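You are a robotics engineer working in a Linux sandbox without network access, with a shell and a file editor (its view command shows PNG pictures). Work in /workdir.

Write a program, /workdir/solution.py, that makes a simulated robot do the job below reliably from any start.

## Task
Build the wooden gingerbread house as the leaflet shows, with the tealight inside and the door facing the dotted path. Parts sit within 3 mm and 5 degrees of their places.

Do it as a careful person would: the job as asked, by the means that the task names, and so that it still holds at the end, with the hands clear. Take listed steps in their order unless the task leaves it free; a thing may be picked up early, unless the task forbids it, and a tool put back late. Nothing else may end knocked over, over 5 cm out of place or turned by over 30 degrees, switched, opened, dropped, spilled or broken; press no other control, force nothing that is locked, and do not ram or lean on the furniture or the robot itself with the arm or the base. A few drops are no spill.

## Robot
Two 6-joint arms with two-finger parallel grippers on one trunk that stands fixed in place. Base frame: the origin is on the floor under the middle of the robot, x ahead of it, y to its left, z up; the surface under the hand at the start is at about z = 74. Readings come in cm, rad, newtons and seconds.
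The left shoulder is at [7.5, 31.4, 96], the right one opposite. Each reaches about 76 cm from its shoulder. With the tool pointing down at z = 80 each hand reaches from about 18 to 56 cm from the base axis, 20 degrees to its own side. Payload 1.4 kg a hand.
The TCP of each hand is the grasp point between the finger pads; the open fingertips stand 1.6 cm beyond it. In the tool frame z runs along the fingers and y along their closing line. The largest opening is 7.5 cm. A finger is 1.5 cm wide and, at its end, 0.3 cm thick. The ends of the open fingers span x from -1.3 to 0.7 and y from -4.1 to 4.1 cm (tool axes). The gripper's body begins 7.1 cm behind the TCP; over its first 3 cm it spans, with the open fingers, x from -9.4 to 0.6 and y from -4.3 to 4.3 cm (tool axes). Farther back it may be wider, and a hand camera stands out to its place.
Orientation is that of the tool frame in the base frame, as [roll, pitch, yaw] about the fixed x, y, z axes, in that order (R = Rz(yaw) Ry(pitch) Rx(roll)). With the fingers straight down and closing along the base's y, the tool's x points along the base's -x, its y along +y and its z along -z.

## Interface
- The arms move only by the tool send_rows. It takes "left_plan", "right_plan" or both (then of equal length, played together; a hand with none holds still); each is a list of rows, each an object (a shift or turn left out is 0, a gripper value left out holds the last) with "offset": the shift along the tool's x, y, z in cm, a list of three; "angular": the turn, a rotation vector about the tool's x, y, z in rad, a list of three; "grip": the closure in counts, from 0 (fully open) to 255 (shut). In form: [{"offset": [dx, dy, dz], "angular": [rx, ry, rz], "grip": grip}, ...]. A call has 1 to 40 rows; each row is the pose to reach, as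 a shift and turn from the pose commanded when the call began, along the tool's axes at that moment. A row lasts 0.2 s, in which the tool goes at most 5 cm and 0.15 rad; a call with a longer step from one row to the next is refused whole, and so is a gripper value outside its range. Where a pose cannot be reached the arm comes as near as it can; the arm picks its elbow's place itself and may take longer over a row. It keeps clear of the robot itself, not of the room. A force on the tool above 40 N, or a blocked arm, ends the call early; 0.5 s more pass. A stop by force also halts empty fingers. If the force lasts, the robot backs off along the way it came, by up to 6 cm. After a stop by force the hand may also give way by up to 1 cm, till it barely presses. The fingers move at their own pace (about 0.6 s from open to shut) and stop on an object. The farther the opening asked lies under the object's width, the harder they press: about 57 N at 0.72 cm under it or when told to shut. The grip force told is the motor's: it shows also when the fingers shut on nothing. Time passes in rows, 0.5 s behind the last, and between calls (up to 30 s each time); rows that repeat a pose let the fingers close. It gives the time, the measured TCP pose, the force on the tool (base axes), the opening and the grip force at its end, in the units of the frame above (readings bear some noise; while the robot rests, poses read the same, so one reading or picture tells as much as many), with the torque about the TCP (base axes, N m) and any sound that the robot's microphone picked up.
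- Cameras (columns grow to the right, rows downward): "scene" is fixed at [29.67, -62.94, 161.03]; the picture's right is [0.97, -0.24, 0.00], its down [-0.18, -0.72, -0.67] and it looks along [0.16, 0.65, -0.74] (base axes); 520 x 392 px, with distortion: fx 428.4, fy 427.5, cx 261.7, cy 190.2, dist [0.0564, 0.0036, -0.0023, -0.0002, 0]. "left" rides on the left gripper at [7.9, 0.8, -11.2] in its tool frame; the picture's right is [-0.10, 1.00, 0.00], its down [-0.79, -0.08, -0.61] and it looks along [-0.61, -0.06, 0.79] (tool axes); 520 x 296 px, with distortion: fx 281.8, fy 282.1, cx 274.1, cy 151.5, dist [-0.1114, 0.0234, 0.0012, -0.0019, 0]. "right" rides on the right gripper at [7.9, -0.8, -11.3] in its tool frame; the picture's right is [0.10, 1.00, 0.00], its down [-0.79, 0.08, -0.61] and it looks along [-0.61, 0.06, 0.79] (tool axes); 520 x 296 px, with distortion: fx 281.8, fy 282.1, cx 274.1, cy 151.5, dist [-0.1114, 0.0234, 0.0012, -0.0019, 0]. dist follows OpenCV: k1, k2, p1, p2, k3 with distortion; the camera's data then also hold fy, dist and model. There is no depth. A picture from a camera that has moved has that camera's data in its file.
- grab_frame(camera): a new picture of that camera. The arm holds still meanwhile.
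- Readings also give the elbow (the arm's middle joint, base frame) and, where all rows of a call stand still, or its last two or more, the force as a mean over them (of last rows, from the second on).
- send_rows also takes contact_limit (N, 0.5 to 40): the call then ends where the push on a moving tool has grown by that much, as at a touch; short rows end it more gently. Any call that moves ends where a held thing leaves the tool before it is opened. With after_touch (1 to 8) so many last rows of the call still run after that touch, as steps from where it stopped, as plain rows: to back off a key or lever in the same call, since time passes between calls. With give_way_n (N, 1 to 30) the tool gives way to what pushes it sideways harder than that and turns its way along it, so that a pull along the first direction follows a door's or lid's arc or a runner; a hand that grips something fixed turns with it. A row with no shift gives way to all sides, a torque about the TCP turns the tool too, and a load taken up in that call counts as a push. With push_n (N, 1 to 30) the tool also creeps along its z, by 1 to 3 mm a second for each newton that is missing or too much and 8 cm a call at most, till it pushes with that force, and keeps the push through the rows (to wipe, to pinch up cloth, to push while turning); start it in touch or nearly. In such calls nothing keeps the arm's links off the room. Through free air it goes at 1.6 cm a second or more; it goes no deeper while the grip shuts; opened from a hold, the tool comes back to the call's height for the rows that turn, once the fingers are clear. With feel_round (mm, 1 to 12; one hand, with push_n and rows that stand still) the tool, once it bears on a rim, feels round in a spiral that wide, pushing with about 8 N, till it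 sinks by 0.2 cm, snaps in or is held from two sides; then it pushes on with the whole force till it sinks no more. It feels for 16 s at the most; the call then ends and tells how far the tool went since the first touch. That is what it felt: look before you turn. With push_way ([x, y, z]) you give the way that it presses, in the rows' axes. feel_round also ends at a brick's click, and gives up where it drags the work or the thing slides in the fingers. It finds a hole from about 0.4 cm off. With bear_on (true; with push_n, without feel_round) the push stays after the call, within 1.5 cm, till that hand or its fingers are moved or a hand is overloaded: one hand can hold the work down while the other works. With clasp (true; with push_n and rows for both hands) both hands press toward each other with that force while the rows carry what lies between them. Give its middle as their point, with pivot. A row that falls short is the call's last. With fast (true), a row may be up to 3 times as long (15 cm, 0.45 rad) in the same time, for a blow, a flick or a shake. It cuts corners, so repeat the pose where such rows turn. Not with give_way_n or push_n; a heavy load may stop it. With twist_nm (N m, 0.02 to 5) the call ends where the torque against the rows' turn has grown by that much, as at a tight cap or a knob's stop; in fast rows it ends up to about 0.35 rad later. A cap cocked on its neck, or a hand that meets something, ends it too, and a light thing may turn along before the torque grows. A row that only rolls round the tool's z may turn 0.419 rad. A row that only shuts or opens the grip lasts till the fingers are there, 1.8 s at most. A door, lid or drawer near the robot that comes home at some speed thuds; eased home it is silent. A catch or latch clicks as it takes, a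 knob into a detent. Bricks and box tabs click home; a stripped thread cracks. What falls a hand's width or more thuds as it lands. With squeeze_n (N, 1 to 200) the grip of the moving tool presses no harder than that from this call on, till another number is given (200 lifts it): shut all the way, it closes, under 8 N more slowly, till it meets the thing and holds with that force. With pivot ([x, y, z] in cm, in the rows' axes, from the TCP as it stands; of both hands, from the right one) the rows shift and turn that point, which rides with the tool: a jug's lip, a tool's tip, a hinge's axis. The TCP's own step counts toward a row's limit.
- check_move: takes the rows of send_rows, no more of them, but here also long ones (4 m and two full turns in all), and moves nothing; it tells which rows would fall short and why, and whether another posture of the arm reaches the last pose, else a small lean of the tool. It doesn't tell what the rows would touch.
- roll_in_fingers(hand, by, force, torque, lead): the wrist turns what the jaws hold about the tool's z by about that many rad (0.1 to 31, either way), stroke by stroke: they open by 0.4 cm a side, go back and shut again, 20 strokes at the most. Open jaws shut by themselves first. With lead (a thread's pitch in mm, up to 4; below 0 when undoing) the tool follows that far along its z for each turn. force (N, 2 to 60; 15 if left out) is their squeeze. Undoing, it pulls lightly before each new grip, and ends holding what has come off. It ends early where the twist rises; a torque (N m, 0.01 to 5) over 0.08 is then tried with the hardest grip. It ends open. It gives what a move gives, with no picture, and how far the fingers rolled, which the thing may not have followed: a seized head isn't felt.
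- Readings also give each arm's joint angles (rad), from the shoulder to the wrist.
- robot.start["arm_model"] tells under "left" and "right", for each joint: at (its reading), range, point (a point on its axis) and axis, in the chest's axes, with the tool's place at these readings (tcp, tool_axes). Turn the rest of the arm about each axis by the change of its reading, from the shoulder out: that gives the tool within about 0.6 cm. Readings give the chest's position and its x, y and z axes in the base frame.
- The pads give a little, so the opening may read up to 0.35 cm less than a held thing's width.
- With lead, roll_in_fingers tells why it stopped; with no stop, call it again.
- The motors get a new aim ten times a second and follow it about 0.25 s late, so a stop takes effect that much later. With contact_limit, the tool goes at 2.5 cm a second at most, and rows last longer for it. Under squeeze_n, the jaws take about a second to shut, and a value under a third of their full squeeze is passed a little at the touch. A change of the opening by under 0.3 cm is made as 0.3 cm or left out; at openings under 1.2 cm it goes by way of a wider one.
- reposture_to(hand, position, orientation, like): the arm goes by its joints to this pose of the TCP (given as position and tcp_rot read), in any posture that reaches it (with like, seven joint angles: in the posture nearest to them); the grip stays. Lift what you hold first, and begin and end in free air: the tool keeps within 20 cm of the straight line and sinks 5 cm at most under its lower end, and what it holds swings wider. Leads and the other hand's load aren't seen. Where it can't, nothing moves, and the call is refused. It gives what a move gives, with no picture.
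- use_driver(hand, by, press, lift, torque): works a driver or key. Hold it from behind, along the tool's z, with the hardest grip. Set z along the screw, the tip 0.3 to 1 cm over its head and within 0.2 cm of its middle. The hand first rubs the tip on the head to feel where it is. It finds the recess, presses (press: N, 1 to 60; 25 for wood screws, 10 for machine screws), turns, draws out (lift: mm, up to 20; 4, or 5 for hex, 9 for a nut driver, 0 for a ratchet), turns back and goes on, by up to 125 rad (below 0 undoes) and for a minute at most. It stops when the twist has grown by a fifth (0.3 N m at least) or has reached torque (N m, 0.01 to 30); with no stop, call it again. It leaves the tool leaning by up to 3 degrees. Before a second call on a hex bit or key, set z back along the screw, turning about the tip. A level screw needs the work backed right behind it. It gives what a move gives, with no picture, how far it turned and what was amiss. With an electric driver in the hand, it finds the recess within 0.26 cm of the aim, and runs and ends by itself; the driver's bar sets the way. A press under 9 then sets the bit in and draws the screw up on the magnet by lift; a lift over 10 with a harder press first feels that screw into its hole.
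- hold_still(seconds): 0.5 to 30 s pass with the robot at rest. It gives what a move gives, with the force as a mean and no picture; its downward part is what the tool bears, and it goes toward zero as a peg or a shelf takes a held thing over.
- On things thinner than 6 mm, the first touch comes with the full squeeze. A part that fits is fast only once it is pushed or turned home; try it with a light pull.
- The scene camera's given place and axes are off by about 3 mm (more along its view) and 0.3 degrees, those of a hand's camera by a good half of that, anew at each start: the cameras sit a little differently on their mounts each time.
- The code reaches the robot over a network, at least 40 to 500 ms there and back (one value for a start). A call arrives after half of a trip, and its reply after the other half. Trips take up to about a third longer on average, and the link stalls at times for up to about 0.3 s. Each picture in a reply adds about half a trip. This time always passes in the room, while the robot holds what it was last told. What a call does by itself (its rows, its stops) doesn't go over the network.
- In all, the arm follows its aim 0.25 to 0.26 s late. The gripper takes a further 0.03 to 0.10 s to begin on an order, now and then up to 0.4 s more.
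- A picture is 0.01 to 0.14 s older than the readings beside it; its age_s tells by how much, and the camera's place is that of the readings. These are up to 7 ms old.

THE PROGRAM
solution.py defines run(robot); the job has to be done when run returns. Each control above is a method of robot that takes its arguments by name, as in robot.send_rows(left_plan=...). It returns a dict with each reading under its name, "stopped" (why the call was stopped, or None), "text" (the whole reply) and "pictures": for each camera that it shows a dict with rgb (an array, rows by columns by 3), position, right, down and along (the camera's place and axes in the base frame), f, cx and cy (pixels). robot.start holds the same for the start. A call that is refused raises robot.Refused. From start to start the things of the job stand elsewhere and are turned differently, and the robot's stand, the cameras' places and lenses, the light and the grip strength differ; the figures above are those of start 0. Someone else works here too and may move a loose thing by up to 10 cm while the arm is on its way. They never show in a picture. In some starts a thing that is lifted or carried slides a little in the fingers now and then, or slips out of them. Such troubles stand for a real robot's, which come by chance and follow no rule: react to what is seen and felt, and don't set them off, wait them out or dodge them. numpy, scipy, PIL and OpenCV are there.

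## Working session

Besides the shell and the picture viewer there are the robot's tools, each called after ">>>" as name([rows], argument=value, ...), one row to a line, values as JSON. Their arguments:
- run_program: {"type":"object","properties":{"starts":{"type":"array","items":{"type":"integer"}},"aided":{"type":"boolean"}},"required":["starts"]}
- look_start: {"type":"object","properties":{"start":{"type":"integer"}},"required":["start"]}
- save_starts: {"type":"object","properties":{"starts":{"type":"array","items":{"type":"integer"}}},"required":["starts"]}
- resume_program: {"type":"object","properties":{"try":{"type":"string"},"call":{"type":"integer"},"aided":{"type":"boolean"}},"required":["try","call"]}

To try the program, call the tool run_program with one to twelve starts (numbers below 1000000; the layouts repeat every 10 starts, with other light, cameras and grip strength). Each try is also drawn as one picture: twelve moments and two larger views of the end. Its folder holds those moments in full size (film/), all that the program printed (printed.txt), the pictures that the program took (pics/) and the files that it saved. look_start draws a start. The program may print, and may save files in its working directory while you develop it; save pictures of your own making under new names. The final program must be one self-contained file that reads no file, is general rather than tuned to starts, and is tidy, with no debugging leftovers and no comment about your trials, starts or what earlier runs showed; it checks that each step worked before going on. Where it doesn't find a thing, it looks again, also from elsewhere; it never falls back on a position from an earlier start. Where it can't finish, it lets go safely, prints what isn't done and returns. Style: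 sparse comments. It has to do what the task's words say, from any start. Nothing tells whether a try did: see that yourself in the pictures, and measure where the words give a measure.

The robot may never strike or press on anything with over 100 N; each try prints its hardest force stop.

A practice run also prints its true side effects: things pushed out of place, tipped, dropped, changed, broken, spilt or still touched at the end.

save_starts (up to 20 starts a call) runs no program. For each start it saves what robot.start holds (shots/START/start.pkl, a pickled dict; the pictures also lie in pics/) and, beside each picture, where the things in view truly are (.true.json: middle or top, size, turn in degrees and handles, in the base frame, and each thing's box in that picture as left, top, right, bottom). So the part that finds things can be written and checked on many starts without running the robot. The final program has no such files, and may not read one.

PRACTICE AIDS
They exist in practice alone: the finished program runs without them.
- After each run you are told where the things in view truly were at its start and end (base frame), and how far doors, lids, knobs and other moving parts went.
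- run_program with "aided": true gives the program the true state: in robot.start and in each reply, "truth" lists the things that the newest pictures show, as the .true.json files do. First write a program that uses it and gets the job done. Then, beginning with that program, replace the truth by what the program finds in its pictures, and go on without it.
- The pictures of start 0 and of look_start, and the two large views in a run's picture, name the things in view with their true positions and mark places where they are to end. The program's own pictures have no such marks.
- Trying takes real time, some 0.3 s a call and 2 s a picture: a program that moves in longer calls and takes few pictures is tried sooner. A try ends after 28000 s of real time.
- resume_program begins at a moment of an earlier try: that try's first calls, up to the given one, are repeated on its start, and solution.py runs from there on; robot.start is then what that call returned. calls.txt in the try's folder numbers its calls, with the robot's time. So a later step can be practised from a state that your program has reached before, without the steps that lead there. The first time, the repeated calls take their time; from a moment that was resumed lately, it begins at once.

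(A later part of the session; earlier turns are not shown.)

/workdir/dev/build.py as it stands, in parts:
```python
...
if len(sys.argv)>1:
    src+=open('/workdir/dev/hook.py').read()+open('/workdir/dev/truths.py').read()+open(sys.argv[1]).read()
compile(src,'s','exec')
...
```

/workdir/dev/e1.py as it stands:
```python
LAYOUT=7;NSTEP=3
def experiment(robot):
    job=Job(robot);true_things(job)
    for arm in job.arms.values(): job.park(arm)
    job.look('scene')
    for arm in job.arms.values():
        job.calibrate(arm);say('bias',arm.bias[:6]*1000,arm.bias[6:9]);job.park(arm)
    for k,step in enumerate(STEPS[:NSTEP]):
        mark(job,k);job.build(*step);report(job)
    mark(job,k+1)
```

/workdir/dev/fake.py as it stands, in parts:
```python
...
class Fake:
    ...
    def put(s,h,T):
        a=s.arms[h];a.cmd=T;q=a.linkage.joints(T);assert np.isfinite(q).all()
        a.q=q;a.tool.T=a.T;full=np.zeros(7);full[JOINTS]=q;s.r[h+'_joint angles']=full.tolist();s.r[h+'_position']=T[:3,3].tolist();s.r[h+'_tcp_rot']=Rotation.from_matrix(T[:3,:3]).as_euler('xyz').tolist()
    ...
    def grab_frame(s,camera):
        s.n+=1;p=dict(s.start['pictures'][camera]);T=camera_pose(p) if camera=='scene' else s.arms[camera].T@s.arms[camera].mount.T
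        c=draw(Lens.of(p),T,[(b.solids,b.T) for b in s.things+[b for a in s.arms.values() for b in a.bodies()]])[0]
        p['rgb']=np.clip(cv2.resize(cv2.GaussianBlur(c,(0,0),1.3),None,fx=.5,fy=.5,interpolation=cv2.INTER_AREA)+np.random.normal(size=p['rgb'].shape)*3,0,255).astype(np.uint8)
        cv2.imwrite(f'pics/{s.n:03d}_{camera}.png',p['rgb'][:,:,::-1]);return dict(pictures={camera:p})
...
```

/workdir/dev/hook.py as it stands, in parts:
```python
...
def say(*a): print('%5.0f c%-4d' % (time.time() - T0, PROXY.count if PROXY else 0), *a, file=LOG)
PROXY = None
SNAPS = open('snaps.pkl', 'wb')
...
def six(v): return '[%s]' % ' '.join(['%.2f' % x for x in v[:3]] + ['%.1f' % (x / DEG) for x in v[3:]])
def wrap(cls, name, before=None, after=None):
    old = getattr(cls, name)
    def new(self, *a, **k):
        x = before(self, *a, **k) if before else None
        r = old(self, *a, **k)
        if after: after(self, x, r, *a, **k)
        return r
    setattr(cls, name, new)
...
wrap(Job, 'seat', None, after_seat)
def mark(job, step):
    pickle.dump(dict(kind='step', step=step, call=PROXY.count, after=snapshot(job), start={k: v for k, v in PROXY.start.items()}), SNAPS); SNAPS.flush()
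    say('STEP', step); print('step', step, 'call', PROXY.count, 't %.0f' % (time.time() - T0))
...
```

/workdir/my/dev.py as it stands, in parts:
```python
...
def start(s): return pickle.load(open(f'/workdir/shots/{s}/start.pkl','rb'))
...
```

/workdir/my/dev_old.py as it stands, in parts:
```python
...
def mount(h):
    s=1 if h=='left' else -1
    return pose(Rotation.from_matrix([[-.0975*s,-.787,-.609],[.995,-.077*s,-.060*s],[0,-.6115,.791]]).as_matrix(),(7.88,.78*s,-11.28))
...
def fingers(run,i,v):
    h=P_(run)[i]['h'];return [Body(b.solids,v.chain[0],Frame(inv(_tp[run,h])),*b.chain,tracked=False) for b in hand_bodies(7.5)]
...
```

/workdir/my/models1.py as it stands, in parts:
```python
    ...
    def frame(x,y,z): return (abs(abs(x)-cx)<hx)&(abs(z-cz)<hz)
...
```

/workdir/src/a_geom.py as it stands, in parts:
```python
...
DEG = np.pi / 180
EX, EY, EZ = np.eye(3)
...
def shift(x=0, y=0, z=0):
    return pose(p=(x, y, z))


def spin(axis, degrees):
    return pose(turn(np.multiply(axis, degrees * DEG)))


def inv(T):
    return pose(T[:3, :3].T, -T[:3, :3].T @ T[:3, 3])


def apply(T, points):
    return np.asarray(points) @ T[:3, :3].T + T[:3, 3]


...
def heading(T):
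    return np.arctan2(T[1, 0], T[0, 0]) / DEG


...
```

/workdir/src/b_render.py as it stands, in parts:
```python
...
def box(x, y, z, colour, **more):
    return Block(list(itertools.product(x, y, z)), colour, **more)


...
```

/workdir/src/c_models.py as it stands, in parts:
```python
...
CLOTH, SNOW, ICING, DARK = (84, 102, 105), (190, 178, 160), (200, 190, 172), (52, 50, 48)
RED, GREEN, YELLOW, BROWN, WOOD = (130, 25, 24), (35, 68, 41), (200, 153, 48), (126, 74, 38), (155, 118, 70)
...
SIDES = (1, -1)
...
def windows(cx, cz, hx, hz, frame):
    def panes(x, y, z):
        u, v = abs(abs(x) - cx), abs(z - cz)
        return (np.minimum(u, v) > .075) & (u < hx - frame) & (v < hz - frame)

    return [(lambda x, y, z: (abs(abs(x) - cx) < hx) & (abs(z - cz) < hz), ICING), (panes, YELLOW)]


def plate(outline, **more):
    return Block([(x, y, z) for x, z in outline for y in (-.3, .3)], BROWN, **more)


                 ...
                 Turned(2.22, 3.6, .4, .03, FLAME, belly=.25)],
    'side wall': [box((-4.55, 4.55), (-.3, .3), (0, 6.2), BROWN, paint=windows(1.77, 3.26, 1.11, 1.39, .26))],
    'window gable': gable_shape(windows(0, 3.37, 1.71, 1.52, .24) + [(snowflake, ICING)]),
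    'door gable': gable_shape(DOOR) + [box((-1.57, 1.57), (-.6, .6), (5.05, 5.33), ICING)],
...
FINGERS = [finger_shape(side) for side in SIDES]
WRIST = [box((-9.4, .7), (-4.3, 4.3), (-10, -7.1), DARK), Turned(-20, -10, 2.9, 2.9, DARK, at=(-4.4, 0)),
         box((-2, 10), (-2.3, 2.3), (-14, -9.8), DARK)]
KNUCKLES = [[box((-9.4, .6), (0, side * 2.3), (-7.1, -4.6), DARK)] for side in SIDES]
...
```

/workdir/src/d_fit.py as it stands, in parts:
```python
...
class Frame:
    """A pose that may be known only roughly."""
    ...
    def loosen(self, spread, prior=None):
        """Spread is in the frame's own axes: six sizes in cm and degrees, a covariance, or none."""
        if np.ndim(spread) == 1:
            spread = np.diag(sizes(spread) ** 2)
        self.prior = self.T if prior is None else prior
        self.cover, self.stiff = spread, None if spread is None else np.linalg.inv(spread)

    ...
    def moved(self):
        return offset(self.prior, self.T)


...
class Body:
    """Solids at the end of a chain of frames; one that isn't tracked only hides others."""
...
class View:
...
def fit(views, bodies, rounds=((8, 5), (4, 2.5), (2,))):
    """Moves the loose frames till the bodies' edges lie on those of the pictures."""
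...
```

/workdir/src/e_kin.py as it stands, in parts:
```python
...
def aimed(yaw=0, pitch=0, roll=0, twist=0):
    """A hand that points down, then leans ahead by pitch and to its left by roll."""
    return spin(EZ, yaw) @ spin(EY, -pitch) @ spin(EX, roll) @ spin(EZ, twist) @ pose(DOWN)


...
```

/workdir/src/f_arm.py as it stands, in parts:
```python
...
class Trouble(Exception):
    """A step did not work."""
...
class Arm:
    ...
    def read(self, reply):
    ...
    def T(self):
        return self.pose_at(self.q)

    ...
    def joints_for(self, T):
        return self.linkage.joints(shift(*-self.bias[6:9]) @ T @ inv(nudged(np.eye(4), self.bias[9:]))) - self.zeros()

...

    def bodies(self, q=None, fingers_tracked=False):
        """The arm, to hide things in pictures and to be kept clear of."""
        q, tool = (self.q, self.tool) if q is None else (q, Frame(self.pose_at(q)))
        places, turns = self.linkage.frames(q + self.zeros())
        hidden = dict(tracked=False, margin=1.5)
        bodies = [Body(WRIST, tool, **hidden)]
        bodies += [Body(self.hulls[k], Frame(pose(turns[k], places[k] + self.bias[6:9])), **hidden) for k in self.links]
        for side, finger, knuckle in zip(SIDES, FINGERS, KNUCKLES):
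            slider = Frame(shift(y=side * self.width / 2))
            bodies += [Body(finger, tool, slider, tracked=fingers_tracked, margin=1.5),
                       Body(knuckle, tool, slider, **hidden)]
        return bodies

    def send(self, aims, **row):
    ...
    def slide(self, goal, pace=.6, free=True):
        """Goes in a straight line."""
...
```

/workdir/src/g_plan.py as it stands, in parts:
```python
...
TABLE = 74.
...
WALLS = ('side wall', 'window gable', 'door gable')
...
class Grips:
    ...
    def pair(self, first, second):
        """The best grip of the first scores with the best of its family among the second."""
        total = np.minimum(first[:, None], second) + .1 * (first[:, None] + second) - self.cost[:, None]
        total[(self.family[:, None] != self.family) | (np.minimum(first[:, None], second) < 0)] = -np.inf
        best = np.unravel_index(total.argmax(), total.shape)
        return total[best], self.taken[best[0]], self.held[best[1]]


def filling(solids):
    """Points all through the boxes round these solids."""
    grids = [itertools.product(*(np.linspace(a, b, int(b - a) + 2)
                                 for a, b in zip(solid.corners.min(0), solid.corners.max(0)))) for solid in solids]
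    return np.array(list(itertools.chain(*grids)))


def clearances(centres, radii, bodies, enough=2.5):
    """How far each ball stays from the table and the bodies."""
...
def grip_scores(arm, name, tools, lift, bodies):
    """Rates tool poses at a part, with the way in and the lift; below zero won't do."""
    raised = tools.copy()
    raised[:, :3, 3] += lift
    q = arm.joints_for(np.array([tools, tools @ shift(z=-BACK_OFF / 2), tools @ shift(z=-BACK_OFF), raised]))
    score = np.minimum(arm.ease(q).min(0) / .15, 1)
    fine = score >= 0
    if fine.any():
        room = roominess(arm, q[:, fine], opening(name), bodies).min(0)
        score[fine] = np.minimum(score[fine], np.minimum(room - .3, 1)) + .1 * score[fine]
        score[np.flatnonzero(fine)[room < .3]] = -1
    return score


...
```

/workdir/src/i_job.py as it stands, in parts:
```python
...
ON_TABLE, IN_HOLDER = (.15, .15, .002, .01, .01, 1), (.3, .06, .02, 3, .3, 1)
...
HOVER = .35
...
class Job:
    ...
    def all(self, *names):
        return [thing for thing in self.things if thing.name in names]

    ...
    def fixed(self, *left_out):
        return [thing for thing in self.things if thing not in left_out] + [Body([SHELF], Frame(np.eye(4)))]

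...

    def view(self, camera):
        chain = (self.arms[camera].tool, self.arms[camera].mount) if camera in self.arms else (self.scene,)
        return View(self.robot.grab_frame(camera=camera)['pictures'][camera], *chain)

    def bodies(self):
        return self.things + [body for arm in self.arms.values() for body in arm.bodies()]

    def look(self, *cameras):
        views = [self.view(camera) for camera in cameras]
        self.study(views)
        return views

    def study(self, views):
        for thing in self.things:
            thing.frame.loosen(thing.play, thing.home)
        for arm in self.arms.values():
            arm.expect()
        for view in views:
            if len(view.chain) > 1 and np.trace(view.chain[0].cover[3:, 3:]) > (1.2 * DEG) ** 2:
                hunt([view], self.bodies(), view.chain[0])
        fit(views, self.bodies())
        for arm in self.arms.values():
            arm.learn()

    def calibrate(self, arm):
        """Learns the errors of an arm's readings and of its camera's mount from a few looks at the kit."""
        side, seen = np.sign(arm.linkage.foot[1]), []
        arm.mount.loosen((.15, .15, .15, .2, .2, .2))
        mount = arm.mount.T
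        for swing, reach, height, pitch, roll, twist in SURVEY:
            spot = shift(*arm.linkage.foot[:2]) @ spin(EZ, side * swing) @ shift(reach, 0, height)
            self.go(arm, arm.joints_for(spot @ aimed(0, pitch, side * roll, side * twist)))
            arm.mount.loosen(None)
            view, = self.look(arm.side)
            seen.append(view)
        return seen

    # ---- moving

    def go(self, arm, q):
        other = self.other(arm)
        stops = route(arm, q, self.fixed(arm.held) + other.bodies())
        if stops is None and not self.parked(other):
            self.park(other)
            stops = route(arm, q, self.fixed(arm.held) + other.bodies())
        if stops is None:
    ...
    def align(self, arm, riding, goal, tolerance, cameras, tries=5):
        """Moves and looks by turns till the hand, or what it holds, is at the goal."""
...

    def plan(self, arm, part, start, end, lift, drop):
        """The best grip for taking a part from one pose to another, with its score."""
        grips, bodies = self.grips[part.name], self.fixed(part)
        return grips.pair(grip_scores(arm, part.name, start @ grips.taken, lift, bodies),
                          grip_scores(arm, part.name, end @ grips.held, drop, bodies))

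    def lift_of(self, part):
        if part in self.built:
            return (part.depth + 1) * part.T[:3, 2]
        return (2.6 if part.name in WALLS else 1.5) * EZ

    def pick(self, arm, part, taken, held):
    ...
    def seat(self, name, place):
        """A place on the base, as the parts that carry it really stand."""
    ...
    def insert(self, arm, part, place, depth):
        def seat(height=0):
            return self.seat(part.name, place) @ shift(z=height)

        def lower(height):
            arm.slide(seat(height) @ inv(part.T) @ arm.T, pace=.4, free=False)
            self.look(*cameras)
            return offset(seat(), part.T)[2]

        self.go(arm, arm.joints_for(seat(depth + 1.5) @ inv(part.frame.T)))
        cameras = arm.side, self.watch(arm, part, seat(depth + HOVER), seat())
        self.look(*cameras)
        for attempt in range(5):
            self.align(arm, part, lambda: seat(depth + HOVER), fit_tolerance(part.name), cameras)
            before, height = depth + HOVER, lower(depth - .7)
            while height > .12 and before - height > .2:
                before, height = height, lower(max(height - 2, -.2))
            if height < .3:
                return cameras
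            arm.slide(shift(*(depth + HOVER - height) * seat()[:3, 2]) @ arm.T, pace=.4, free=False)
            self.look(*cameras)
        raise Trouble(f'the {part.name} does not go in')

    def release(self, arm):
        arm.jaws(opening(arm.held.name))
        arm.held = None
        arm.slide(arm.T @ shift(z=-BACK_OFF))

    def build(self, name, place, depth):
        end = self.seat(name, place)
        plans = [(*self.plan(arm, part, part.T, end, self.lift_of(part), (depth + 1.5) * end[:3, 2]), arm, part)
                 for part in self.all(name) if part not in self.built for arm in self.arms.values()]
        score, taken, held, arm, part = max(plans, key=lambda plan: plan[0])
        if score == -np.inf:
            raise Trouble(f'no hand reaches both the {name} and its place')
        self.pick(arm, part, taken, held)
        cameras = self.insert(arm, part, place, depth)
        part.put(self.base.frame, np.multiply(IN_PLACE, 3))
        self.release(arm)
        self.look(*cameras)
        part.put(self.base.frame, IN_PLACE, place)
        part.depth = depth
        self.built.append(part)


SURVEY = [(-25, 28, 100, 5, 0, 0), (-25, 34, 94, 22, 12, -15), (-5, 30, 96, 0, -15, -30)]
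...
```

View /tmp/v.png

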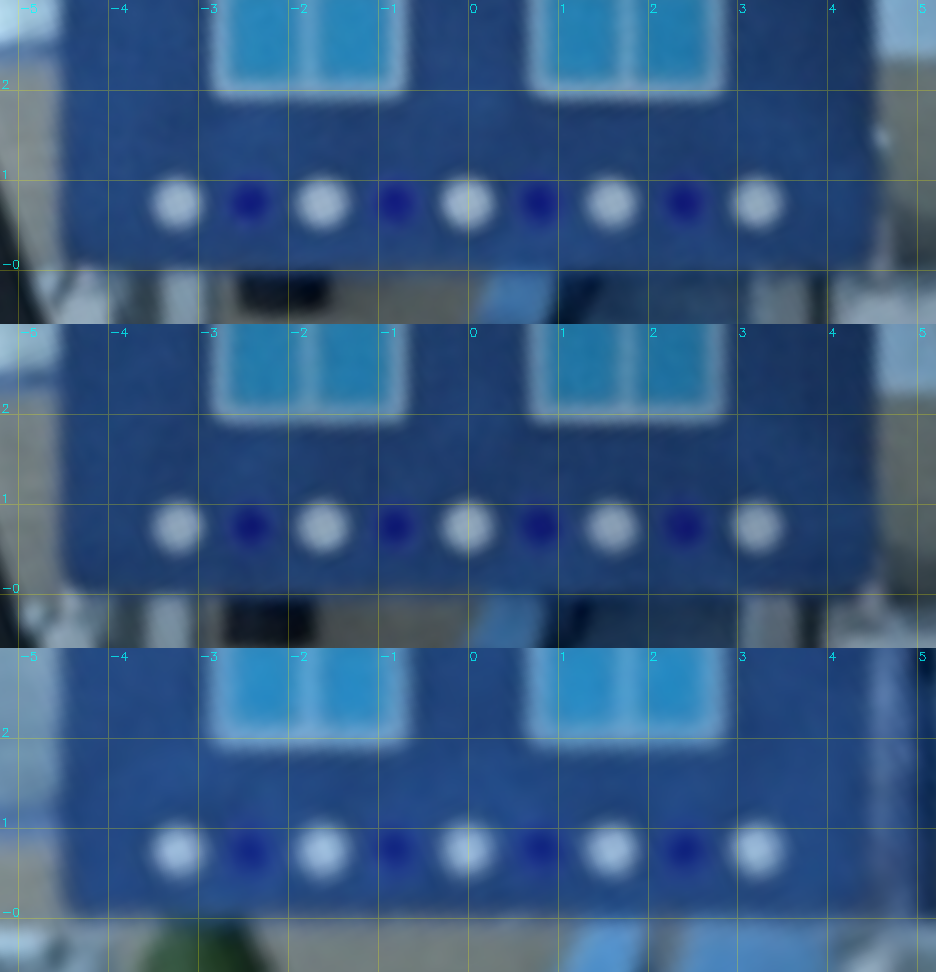

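```bash
cd /workdir; python - <<'EOF'
p='src/c_models.py';s=open(p).read()
s=s.replace('''def plate(''','''def beads(first, count, r, dye):
    return lambda x, y, z: np.hypot(abs(abs(x[:, None]) - first - 1.61 * np.arange(count)).min(1), z - .745) < r, dye


def plate(''')
s=s.replace('''    'side wall': [box((-4.55, 4.55), (-.3, .3), (0, 6.2), BROWN, paint=windows(1.77, 3.26, 1.11, 1.39, .26))],
''','''    'side wall': [plate([(side * x, z) for side in SIDES for x, z in ((4.35, 0), (4.54, .25), (4.54, 6.2))],
                        paint=windows(1.77, 3.26, 1.11, 1.39, .26) + [beads(0, 3, .27, ICING), beads(.8, 2, .2, RED)])],
''')
open(p,'w').write(s)

p='src/g_plan.py';s=open(p).read()
s=s.replace("    if fine.any():\n        room","    if fine.any() and bodies:\n        room")
open(p,'w').write(s)

p='src/f_arm.py';s=open(p).read()
s=s.replace("def bodies(self, q=None, fingers_tracked=False):","def bodies(self, q=None):")
s=s.replace('''            slider = Frame(shift(y=side * self.width / 2))
            bodies += [Body(finger, tool, slider, tracked=fingers_tracked, margin=1.5),
                       Body(knuckle, tool, slider, **hidden)]
        return bodies
''','''            bodies.append(Body(finger + knuckle, tool, Frame(shift(y=side * self.width / 2)), **hidden))
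        return bodies

    def find_mount(self, pictures):
        """Fits the camera's place on the hand to the outlines of the open fingers."""
        bodies = [Body(WRIST, Frame(np.eye(4)), tracked=False)]
        for side, finger, knuckle in zip(SIDES, FINGERS, KNUCKLES):
            slider = Frame(shift(y=side * self.width / 2))
            bodies += [Body(finger, slider), Body(knuckle, slider, tracked=False)]
        self.mount.loosen((.15, .15, .15, .2, .2, .2), self.mount.prior)
        fit([View(picture, self.mount) for picture in pictures], bodies)
        self.mount.loosen(None, self.mount.prior)
''')
open(p,'w').write(s)

p='src/i_job.py';s=open(p).read()
a=s.index('    def view(self');b=s.index('    def bodies(self)')
s=s[:a]+'''    def picture(self, camera):
        return self.robot.grab_frame(camera=camera)['pictures'][camera]

    def view(self, camera, picture=None):
        chain = (self.arms[camera].tool, self.arms[camera].mount) if camera in self.arms else (self.scene,)
        return View(picture or self.picture(camera), *chain)

'''+s[b:]
a=s.index('    def calibrate(');b=s.index('    # ---- moving')
s=s[:a]+'''    def calibrate(self, arm):
        """Learns the errors of an arm's readings and of its camera's mount from a few looks at the kit."""
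        side, pictures = np.sign(arm.linkage.foot[1]), [self.robot.start['pictures'][arm.side]]
        for swing, reach, height, pitch, roll, twist in SURVEY:
            spot = shift(*arm.linkage.foot[:2]) @ spin(EZ, side * swing) @ shift(reach, 0, height)
            self.go(arm, arm.joints_for(spot @ aimed(0, pitch, side * roll, side * twist)))
            pictures.append(self.picture(arm.side))
            arm.find_mount(pictures)
            self.study([self.view(arm.side, pictures[-1])])

'''+s[b:]
s=s.replace('''            if len(view.chain) > 1 and np.trace(view.chain[0].cover[3:, 3:]) > (1.2 * DEG) ** 2:
''','''            if len(view.chain) > 1 and np.trace(view.chain[0].cover[:3, :3]) > .25 ** 2:
''')
s=s.replace('''            before, height = depth + HOVER, lower(depth - .7)
            while height > .12 and before - height > .2:
''','''            before, height = depth, lower(depth - .7)
            while height > .12 and before - height > .25:
''')
a=s.index('    def plan(self');b=s.index('    def lift_of(')
s=s[:a]+'''    def scores(self, arm, part, T, lift, taking, roughly=False):
        grips = self.grips[part.name]
        tools = T @ (grips.taken if taking else grips.held)
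        return grip_scores(arm, part.name, tools, lift, [] if roughly else self.fixed(part))

    def relay(self, parts, end, drop):
        """Sets one of the parts down where a hand can take it and reach its place."""
        grips, options = self.grips[parts[0].name], []
        last = {arm: self.scores(arm, parts[0], end, drop, False) for arm in self.arms.values()}
        first = {(arm, part): self.scores(arm, part, part.T, self.lift_of(part), True)
                 for arm in self.arms.values() for part in parts}

        def rated(spot, giver, part, taker, roughly):
            given = grips.pair(first[giver, part], self.scores(giver, part, spot, 2 * EZ, False, roughly))
            taken = grips.pair(self.scores(taker, part, spot, 2 * EZ, True, roughly), last[taker])
            return min(given[0], taken[0]) + .1 * (given[0] + taken[0]), *given[1:], spot, giver, part, taker

        taker = max(last, key=lambda arm: last[arm].max())
        giver, part = max(first, key=lambda pair: first[pair].max() + .3 * (pair[0] is not taker))
        points = filling(part.solids) + (0, 0, 2.5)
        for x, y, yaw in itertools.product(range(27, 48, 4), range(-20, 21, 4), range(0, 360, 30)):
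            spot = shift(x, y, TABLE) @ spin(EZ, yaw)
            others = [Body(body.solids, Frame(shift(z=2.5) @ body.T)) for body in self.fixed(part)]
            if clearances(apply(spot, points), 0, others).min() > 2:
                options.append(rated(spot, giver, part, taker, True))
        options.sort(key=lambda option: -option[0])
        score, taken, held, spot = max((rated(*option[3:], False) for option in options[:30]),
                                       key=lambda option: option[0], default=[-np.inf] * 4)[:4]
        if score == -np.inf:
            raise Trouble(f'no hand reaches both the {part.name} and its place')
        self.pick(giver, part, taken, held)
        self.go(giver, giver.joints_for(shift(z=2) @ spot @ inv(part.frame.T)))
        self.look(giver.side)
        self.align(giver, part, lambda: shift(z=.5) @ spot, (.6, .6, .25, 1.5, 1.5, 5), [giver.side])
        giver.slide(shift(z=TABLE - part.T[2, 3] - .25) @ giver.T, pace=.3, free=False)
        self.look(giver.side)
        part.put(None, np.multiply(ON_TABLE, 2))
        part.frame.T = shift(*part.T[:2, 3], TABLE) @ spin(EZ, heading(part.T))
        self.release(giver)
        self.look(giver.side)
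        part.put(None, ON_TABLE)

'''+s[b:]
a=s.index('    def build(');b=s.index('        self.pick(arm, part, taken, held)\n        cameras')
s=s[:a]+'''    def build(self, name, place, depth):
        end = self.seat(name, place)
        parts, drop = [part for part in self.all(name) if part not in self.built], (depth + 1.5) * end[:3, 2]
        for relayed in (False, True):
            plans = [(*self.grips[name].pair(self.scores(arm, part, part.T, self.lift_of(part), True),
                                             self.scores(arm, part, end, drop, False)), arm, part)
                     for part in parts for arm in self.arms.values()]
            score, taken, held, arm, part = max(plans, key=lambda plan: plan[0])
            if score > (-np.inf if relayed or name in WALLS else .15):
                break
            if relayed or name in WALLS:
                raise Trouble(f'no hand reaches both the {name} and its place')
            self.relay(parts, end, drop)
'''+s[b:]
open(p,'w').write(s)

p='dev/hook.py';s=open(p).read()
s=s.replace("def mark(job","""def after_follow(arm, x, r, path, free=True):
    pickle.dump(dict(kind='move', side=arm.side, call=PROXY.count, free=free, q0=x[0], drag=x[1], sag=x[2], slack=x[3], path=np.array(path), q1=arm.q, aim=arm.aim, force=arm.reply[arm.side + '_force'], held=arm.held.name if arm.held else None), SNAPS)
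wrap(Arm, 'follow', lambda arm, *a, **k: (arm.q.copy(), arm.drag.copy(), arm.sag.copy(), arm.slack), after_follow)
wrap(Arm, 'find_mount', None, lambda arm, x, r, p: say('  mount', arm.side, six(arm.mount.moved())))
wrap(Job, 'relay', lambda job, *a: say('RELAY'))
def mark(job""")
open(p,'w').write(s)
EOF
sed -i 's/NSTEP=3/NSTEP=12/' dev/e1.py; python dev/build.py dev/e1.py
export OMP_NUM_THREADS=1 OPENBLAS_NUM_THREADS=1; time python dev/fake.py 7; grep  "PICK\|RELAY\|mount\|watcher\|Trace" /tmp/fake/log.txt | cut -c1-200 | head -150
```

```text
step 0 call 19 t 7
step 1 call 55 t 24
step 2 call 89 t 38
step 3 call 122 t 51
step 4 call 158 t 65
step 5 call 193 t 80
step 6 call 237 t 99
step 7 call 313 t 129
step 8 call 348 t 139
step 9 call 375 t 145
step 10 call 406 t 158
step 11 call 441 t 172
step 12 call 479 t 191
calls 479 t 191
base [0. 0. 0.]
holder [-25.15   5.41   0.  ]
tealight [-0.01  0.02  1.48]
side wall [4.51 0.02 1.42]
side wall [-4.49  0.01  1.41]
window gable [-0.31  5.17  1.4 ]
door gable [-0.   -5.    1.39]
roof panel [3.24 0.06 8.95]
roof panel [-3.43  0.03  9.01]
ridge bar [-0.2  -0.   12.03]
chimney [-0.19 -0.01 12.88]
fir [ 7.22 -9.94  1.31]
fir [-7.29 -9.74  1.38]
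lamp post [ -3.21 -10.82   1.39]
    1 c7      mount left [0.00 0.01 -0.00 0.0 -0.0 -0.0]
    2 c9      mount left [0.00 0.00 -0.00 0.0 -0.0 -0.0]
    3 c11     mount left [0.00 0.00 -0.00 0.0 -0.0 -0.0]
    4 c14     mount right [0.01 0.02 0.00 0.1 -0.0 -0.0]
    5 c16     mount right [0.00 0.00 0.01 0.0 -0.0 0.0]
    6 c18     mount right [-0.00 0.00 0.00 0.0 0.0 0.0]
    7 c19   PICK right tealight [45.51 14.9  74.  ] tool z [ 0.7   0.1  -0.71]
   16 c43     watcher left [43.97 29.44 95.01] [ 0.15 -0.78 -0.6 ]
   26 c55   PICK left side wall [56.02 31.43 74.8 ] tool z [ 0.11  0.56 -0.82]
   33 c68     watcher right [ 51.69 -32.77  88.  ] [ 0.06  0.95 -0.3 ]
   39 c89   PICK left side wall [54.52 19.87 74.8 ] tool z [-0.05 -0.57 -0.82]
   43 c101    watcher right [ 59.25 -22.88  88.  ] [-0.19  0.94 -0.3 ]
   51 c122  PICK left window gable [59.23 19.28 74.8 ] tool z [ 0.7  -0.1  -0.71]
   57 c134    watcher right [ 32.3  -24.38  89.03] [ 0.72  0.63 -0.3 ]
   65 c158  PICK left door gable [60.86 30.56 74.8 ] tool z [ 0.45 -0.06 -0.89]
   71 c172    watcher right [ 54.19 -27.19  88.  ] [-0.19  0.94 -0.3 ]
   80 c193  PICK right roof panel [ 47.81 -16.98  74.  ] tool z [ 0.  0. -1.]
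   92 c222    watcher left [32.42 14.38 95.05] [ 0.59 -0.67 -0.46]
   99 c237  RELAY
  106 c237  PICK right roof panel [ 44.9  -29.81  74.  ] tool z [ 0.  0. -1.]
  112 c273  PICK left roof panel [ 26.92 -16.05  74.  ] tool z [-0.15 -0.09 -0.98]
  118 c286    watcher right [ 32.92 -13.49 107.63] [ 0.44  0.52 -0.73]
  129 c313  PICK right ridge bar [ 63.   -18.67  74.  ] tool z [ 0.28  0.5  -0.82]
  135 c333    watcher left [27.43 24.55 95.31] [ 0.63 -0.72 -0.29]
  139 c348  PICK right chimney [ 71.75 -29.44  74.  ] tool z [ 0.69 -0.16 -0.71]
  142 c360    watcher left [59.23 27.42 95.25] [-0.2  -0.93 -0.3 ]
  145 c375  PICK left lamp post [37.52 28.22 74.  ] tool z [ 0.18 -0.62 -0.77]
  152 c388    watcher right [ 33.95 -23.11  88.12] [ 0.29  0.84 -0.46]
  159 c406  PICK left fir [40.48 22.15 74.  ] tool z [ 0.39 -0.51 -0.77]
  169 c426    watcher right [ 15.9  -45.39 112.53] [ 0.43 -0.52 -0.74]
  173 c441  PICK left fir [47.67 25.41 74.  ] tool z [ 0.27 -0.58 -0.77]
  184 c461    watcher right [15.87 -7.77 95.7 ] [ 0.68  0.39 -0.62]
real	3m11.926s
user	3m0.146s
sys	0m1.743s
```

>>> run_program(starts=[7], aided=true)

```text
start 7: the program ran to its end; ended at 1258 s after 544 calls; force stops 0; side effects: house lamp is still touched; picture: runs/013_start7/film.png
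truly, at the start (base frame, cm): snowy house base middle [49.0, 0.3, 77.8], turned -91.0 degrees; door gable middle [60.8, 30.7, 81.0], turned -98.0 degrees; window gable middle [59.2, 19.3, 81.0], turned -98.0 degrees; side wall middle [56.0, 31.4, 77.9], turned -98.0 degrees; side wall middle [54.5, 19.9, 77.9], turned -98.0 degrees; roof panel middle [47.8, -17.0, 75.2], turned -95.0 degrees; roof panel middle [44.9, -29.8, 75.2], turned -95.0 degrees; ridge bar middle [63.0, -18.6, 75.2], turned -14.0 degrees; chimney middle [71.7, -29.1, 75.6], turned -73.0 degrees; battery tealight middle [45.5, 14.9, 75.8], turned -112.0 degrees; wooden fir middle [40.4, 22.2, 77.1], turned -53.0 degrees; wooden fir middle [47.6, 25.4, 77.1], turned -65.0 degrees; striped lamp post middle [37.5, 28.2, 77.1], turned -89.0 degrees
truly, at the end (base frame, cm): snowy house base middle [49.1, 0.3, 77.8], turned -91.0 degrees; door gable middle [46.8, 0.4, 81.8], turned -91.0 degrees; window gable middle [56.8, 0.1, 81.8], turned -91.0 degrees; side wall middle [51.7, -4.3, 78.7], turned 179.0 degrees; side wall middle [51.9, 4.7, 78.7], turned -1.0 degrees; roof panel middle [51.8, -4.1, 84.2], turned -92.0 degrees; roof panel middle [51.9, 4.6, 84.2], turned 88.0 degrees; ridge bar middle [51.9, 0.1, 87.6], turned 88.0 degrees; chimney middle [51.9, 0.1, 89.1], turned -92.0 degrees; wooden fir middle [40.4, 22.2, 77.1], turned -53.0 degrees; wooden fir middle [47.6, 25.4, 77.1], turned -65.0 degrees; striped lamp post middle [41.0, 3.3, 80.2], turned -47.0 degrees; slotted wall holder middle [57.6, 25.3, 75.1], turned -98.0 degrees; house leaflet middle [81.7, -1.8, 87.3], turned -82.0 degrees
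step 0 call 19 t 28
step 1 call 70 t 89
step 2 call 111 t 155
step 3 call 158 t 223
step 4 call 203 t 278
step 5 call 246 t 331
step 6 call 284 t 382
step 7 call 372 t 502
step 8 call 410 t 550
step 9 call 464 t 614
Traceback (most recent call last):
  File "solution.py", line 1452, in run
    try: experiment(PROXY)
         ~~~~~~~~~~^^^^^^^
  File "solution.py", line 1464, in experiment
    mark(job,k);job.build(*step);report(job)
                ~~~~~~~~~^^^^^^^
  File "solution.py", line 1346, in build
    cameras = self.insert(arm, part, place, depth)
  File "solution.py", line 1405, in new
    r = old(self, *a, **k)
  File "solution.py", line 1325, in insert
    raise Trouble(f'the {part.name} does not go in')
<run_path>.Trouble: the lamp post does not go in

calls 544 t 736
```

```bash
cd /workdir; grep -v "read\|slide\| off \|travel" runs/013_start7/log.txt | grep -v "look" | cut -c1-150 | awk '/built/{last=$0;next} {if(last){print last;last=""};print}' | head -220
```

```text
    7 c7      mount left [-0.18 0.19 0.07 -0.1 -0.1 -0.1]
   10 c9      mount left [-0.18 0.20 0.06 -0.1 -0.1 -0.1]
   13 c11     mount left [-0.17 0.19 0.06 -0.1 -0.1 -0.1]
   14 c11   bias [ -2.46   8.34  -9.39 -40.36  13.65 -12.72] [-1.42 -0.21  0.21]
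   19 c14     mount right [-0.04 -0.09 0.56 -0.1 -0.0 -0.0]
   22 c16     mount right [-0.04 -0.11 0.60 -0.1 -0.0 -0.0]
   26 c18     mount right [-0.04 -0.12 0.60 -0.1 0.0 -0.0]
   27 c18   bias [  6.38 -11.31  10.2  -19.63  36.67 -33.77] [-0.42  0.25 -0.18]
   28 c19   STEP 0
   29 c19   PICK right tealight [45.57 14.9  74.  ] tool z [ 0.7   0.1  -0.71]
   29 c20     jaws right 5.35 -> 5.4 0.1
   57 c48     jaws right 0 -> 3.55 57.8
   59 c50   INSERT tealight
   59 c50       part [-14.29 -6.66 -1.29 0.0 -0.8 -35.3]
   67 c52     watcher left [43.9  29.42 95.  ] [ 0.26 -0.75 -0.6 ]
   70 c54       part [0.07 -0.15 1.98 -1.1 -0.4 -0.6]
   76 c59       part [0.10 0.05 0.88 0.2 -0.5 0.8]
   81 c63       part [0.01 -0.00 0.92 -0.2 0.0 0.1]
   85 c66       part [-0.16 0.02 -0.13 0.6 -0.3 -0.1]
   86 c67     jaws right 5.35 -> 5.33 0.1
   89 c70      built tealight [-0.09 -0.00 0.07 1.3 -1.0 -0.1]
   89 c70   STEP 1
   91 c70   PICK left side wall [55.88 31.41 74.8 ] tool z [ 0.1   0.57 -0.82]
   92 c71     jaws left 2.2 -> 2.26 0.0
  102 c80     jaws left 0 -> 0.5 57.8
  105 c82   INSERT side wall
  105 c82       part [3.50 35.92 1.65 -1.6 -0.9 82.8]
  124 c85     watcher right [ 51.59 -32.81  87.98] [ 0.06  0.95 -0.3 ]
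  126 c87       part [0.03 0.31 7.24 0.6 -0.4 -0.4]
  132 c92       part [0.11 0.13 6.24 0.2 -0.3 0.5]
  135 c95       part [0.03 0.02 6.36 0.2 -0.1 0.5]
  139 c98       part [-0.01 0.01 5.19 -0.2 0.1 0.2]
  143 c101      part [-0.02 0.02 3.20 0.4 -0.1 -0.1]
  147 c104      part [0.05 0.00 1.32 -0.1 0.2 -0.0]
  152 c107      part [-0.03 0.03 0.01 0.4 0.0 0.0]
  153 c108    jaws left 2.2 -> 2.21 0.0
  155 c111     built side wall [-0.01 0.06 0.00 0.9 -0.0 -0.0]
  155 c111  STEP 2
  156 c111  PICK left side wall [54.38 19.86 74.8 ] tool z [-0.03 -0.57 -0.82]
  157 c112    jaws left 2.2 -> 2.21 0.1
  166 c120    jaws left 0 -> 0.5 57.8
  169 c122  INSERT side wall
  169 c122      part [2.37 15.46 1.75 1.5 -2.2 -96.9]
  177 c123    watcher right [ 51.79 -32.58  88.23] [ 0.06  0.95 -0.3 ]
  180 c125      part [-0.40 0.09 6.95 1.9 1.3 -1.3]
  186 c129      part [-0.06 0.11 6.31 0.4 0.1 -0.2]
  191 c134      part [0.14 0.07 6.43 0.8 -0.4 -0.1]
  197 c139      part [0.05 0.04 6.42 1.1 -0.2 0.1]
  201 c142      part [-0.01 0.12 5.22 -0.2 -0.1 0.1]
  205 c145      part [-0.01 0.13 3.33 0.7 -0.1 -0.4]
  210 c148      part [0.08 0.13 1.54 0.4 -0.1 -0.3]
  214 c151      part [0.08 0.12 0.95 0.3 0.0 -0.2]
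  219 c154      part [0.00 0.15 -0.00 0.7 0.1 0.2]
  220 c155    jaws left 2.2 -> 2.21 0.0
  223 c158     built side wall [-0.09 0.14 -0.01 1.2 -0.5 0.4]
  223 c158  STEP 3
  223 c158  PICK left window gable [59.1  19.26 74.81] tool z [ 0.7  -0.09 -0.71]
  224 c159    jaws left 2.18 -> 2.21 0.0
  230 c166    jaws left 0 -> 0.48 58.0
  232 c168  INSERT window gable
  232 c168      part [-19.22 2.05 1.42 -0.2 0.1 -7.1]
  241 c170    watcher right [ 42.26 -24.68  88.  ] [ 0.43  0.85 -0.3 ]
  243 c172      part [0.08 -0.20 7.45 -0.2 0.1 -0.5]
  249 c178      part [-0.19 -0.05 6.08 -0.5 0.3 0.0]
  254 c183      part [-0.06 -0.04 6.14 -0.4 -0.1 0.0]
  258 c187      part [-0.03 0.01 6.36 -0.4 -0.3 0.1]
  262 c190      part [-0.07 -0.00 5.43 -0.0 0.3 -0.1]
  266 c193      part [-0.09 0.02 3.26 -0.1 0.3 0.2]
  270 c196      part [0.00 0.00 1.10 0.1 0.3 -0.1]
  274 c199      part [0.03 0.06 0.02 0.2 -0.0 -0.0]
  275 c200    jaws left 2.18 -> 2.18 0.0
  278 c203     built window gable [0.03 -0.04 0.01 -0.2 -0.0 -0.0]
  278 c203  STEP 4
  278 c203  PICK left door gable [60.74 30.6  74.8 ] tool z [ 0.46 -0.07 -0.89]
  278 c204    jaws left 2.18 -> 2.18 0.1
  290 c219    jaws left 0 -> 0.48 57.6
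  292 c221  INSERT door gable
  292 c221      part [-30.61 13.26 1.54 -0.3 -0.3 -6.6]
  299 c222    watcher right [ 42.34 -24.69  88.21] [ 0.42  0.85 -0.3 ]
  302 c224      part [-0.47 -0.31 7.11 -0.6 0.7 0.0]
  305 c227      part [-0.08 0.01 6.18 0.0 0.2 0.4]
  309 c230      part [-0.00 0.03 6.41 0.2 0.0 0.3]
  313 c233      part [-0.03 -0.01 5.23 -0.2 -0.0 0.2]
  317 c236      part [-0.01 -0.04 3.35 0.0 0.1 -0.0]
  321 c239      part [-0.01 -0.05 1.21 -0.4 -0.2 -0.1]
  326 c242      part [0.07 -0.05 0.04 -0.3 0.1 -0.0]
  328 c243    jaws left 2.18 -> 2.16 0.1
  331 c246     built door gable [0.05 -0.08 0.04 -0.1 0.0 -0.0]
  331 c246  STEP 5
  331 c246  PICK right roof panel [ 47.67 -17.23  74.  ] tool z [-0.  0. -1.]
  332 c247    jaws right 3.45 -> 3.43 0.1
  342 c257    jaws right 0 -> 1.7 58.0
  344 c259  INSERT roof panel
  344 c259      part [15.78 -3.91 2.76 1.1 -40.2 -4.5]
  355 c261    watcher left [51.48 17.59 93.47] [ 0.   -0.88 -0.47]
  357 c263      part [0.27 -0.24 2.32 -0.7 -1.0 0.5]
  364 c269      part [0.16 -0.07 1.34 -0.5 -0.2 -0.1]
  370 c274      part [0.01 -0.00 1.39 -0.2 0.1 0.1]
  373 c277      part [0.08 -0.11 0.30 -0.2 -0.2 -0.3]
  377 c280      part [-0.09 0.07 0.07 0.1 0.4 -0.1]
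  379 c281    jaws right 3.45 -> 3.41 0.0
  382 c284     built roof panel [0.08 0.10 0.06 0.0 -0.4 0.1]
  382 c284  STEP 6
  382 c284  RELAY
  392 c284  PICK right roof panel [ 44.78 -29.96  74.  ] tool z [-0. -0. -1.]
  394 c285    jaws right 3.45 -> 3.41 0.0
  403 c296    jaws right 0 -> 1.7 58.2
  416 c307    jaws right 3.45 -> 3.41 0.0
  418 c309  PICK left roof panel [ 27.06 -15.86  74.  ] tool z [ 0.  0. -1.]
  419 c310    jaws left 3.45 -> 3.48 0.0
  436 c327    jaws left 0 -> 1.73 57.9
  438 c329  INSERT roof panel
  438 c329      part [-10.48 24.10 -19.14 10.1 -39.2 -27.3]
  450 c331    watcher right [26.88 -9.   90.29] [ 0.79  0.53 -0.3 ]
  452 c333      part [-0.02 0.20 2.54 -0.3 -1.4 -0.3]
  459 c339      part [0.03 0.07 1.29 0.1 -0.4 0.2]
  465 c344      part [0.12 -0.04 1.48 -0.1 -0.4 0.0]
  471 c349      part [-0.16 -0.04 1.48 -0.1 0.8 -0.2]
  475 c352      part [0.01 0.02 1.44 -0.0 0.3 -0.0]
  480 c355      part [0.17 0.18 1.15 -0.1 0.0 0.5]
  483 c358      part [0.35 0.19 1.38 0.1 -0.1 0.8]
  489 c362      part [0.05 0.01 1.46 -0.4 0.8 0.2]
  493 c365      part [0.04 0.09 0.31 0.1 -0.0 -0.2]
  497 c368      part [0.11 0.07 0.04 0.1 -0.4 -0.0]
  499 c369    jaws left 3.45 -> 3.43 0.2
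  502 c372     built roof panel [0.13 0.05 0.03 0.2 -0.4 -0.3]
  502 c372  STEP 7
  502 c372  PICK right ridge bar [ 62.79 -18.75  74.  ] tool z [ 0.5  -0.28 -0.82]
  503 c373    jaws right 2.56 -> 2.59 0.1
  514 c385    jaws right 0 -> 0.84 57.8
  516 c387  INSERT ridge bar
  516 c387      part [18.58 11.44 -11.75 0.0 -0.4 -102.6]
  528 c389    watcher left [24.02  7.57 94.52] [ 0.9 -0.3 -0.3]
  530 c391      part [0.16 -0.20 2.96 0.0 -0.5 -0.3]
  535 c396      part [0.14 0.13 1.82 -0.2 -0.2 0.0]
  539 c400      part [0.05 0.05 1.85 -0.5 0.1 -0.2]
  543 c403      part [-0.05 -0.07 0.52 -0.4 -0.0 -0.1]
  546 c406      part [-0.06 0.05 0.02 0.0 0.0 0.1]
  547 c407    jaws right 2.56 -> 2.54 0.1
  550 c410     built ridge bar [-0.09 0.00 0.04 0.1 0.6 -0.0]
  550 c410  STEP 8
  550 c410  PICK right chimney [ 71.54 -29.13  74.  ] tool z [ 0.71  0.02 -0.71]
  551 c411    jaws right 4.18 -> 4.15 0.1
  559 c421    jaws right 0 -> 2.4 57.8
  561 c423  INSERT chimney
  561 c423      part [29.16 20.50 -12.14 -0.8 -1.2 18.2]
  570 c425    watcher left [58.84 27.41 95.31] [-0.18 -0.94 -0.3 ]
  572 c427      part [1.86 0.81 3.06 -0.6 -3.5 -0.3]
  579 c433      part [-0.03 -0.34 1.52 0.4 -0.2 -0.3]
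  584 c438      part [-0.06 -0.03 1.74 1.2 -1.2 1.2]
  588 c441      part [0.10 0.44 1.43 0.8 0.2 -0.2]
  591 c444      part [-0.02 0.66 2.07 1.0 0.5 -0.3]
  598 c450      part [-0.26 -0.28 1.68 0.4 -0.0 -0.2]
  602 c454      part [-0.01 -0.05 1.86 1.5 -0.3 -1.3]
  606 c457      part [0.01 0.05 0.13 -0.7 -0.5 -0.3]
  610 c460      part [-0.00 0.01 0.04 -0.1 0.1 0.0]
  611 c461    jaws right 4.18 -> 4.2 0.1
  614 c464     built chimney [0.13 0.13 0.03 0.3 0.2 0.0]
  614 c464  STEP 9
  614 c464  PICK left lamp post [37.31 28.09 74.  ] tool z [ 0.18 -0.62 -0.77]
  615 c465    jaws left 3.8000000000000003 -> 3.84 0.1
  624 c475    jaws left 0 -> 2.04 58.2
  626 c477  INSERT lamp post
  626 c477      part [-24.53 -3.79 -0.10 0.4 -0.3 -42.5]
  649 c480    watcher right [ 32.98 -24.2   82.92] [ 0.3   0.91 -0.3 ]
  651 c482      part [-0.25 -0.52 2.34 -0.7 1.0 -0.7]
  657 c486      part [-0.19 0.04 1.65 -0.1 0.4 -0.4]
  661 c489      part [-0.06 -0.03 1.65 -0.7 -0.6 1.0]
  665 c492      part [0.02 0.08 1.18 0.4 0.4 -0.2]
  669 c495      part [-0.12 -0.12 1.27 -0.1 0.8 -0.2]
  675 c500      part [0.01 -0.03 1.53 0.1 0.3 0.2]
  679 c503      part [0.03 0.13 1.21 0.1 0.1 -0.4]
  684 c506      part [-0.08 -0.01 1.37 -0.2 0.3 -0.4]
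  691 c511      part [-0.09 -0.11 1.51 -0.7 0.1 0.2]
  697 c516      part [-0.01 -0.03 1.52 -0.5 0.0 0.2]
  702 c519      part [0.08 0.09 1.23 0.4 0.5 -0.2]
  707 c522      part [0.08 0.09 1.47 0.3 0.7 -0.3]
  713 c527      part [0.05 0.07 1.63 0.6 0.7 -0.4]
  717 c530      part [-0.01 0.05 1.12 -0.1 0.1 -0.2]
  722 c533      part [0.02 0.08 1.58 -0.2 0.0 -0.3]
  727 c538      part [0.07 0.03 1.60 -0.4 -0.3 0.3]
  732 c541      part [0.18 0.09 1.32 0.3 0.1 -0.3]
  736 c544  Traceback (most recent call last):
  File "solution.py", line 1452, in run
    try: experiment(PROXY)
         ~~~~~~~~~~^^^^^^^
  File "solution.py", line 1464, in experiment
    mark(job,k);job.build(*step);report(job)
                ~~~~~~~~~^^^^^^^
  File "solution.py", line 1346, in build
    cameras = self.insert(arm, part, place, depth)
  File "solution.py", line 1405, in new
    r = old(self, *a, **k)
  File "solution.py", line 1325, in insert
    raise Trouble(f'the {part.name} does not go in')
<run_path>.Trouble: the lamp post does not go in
```

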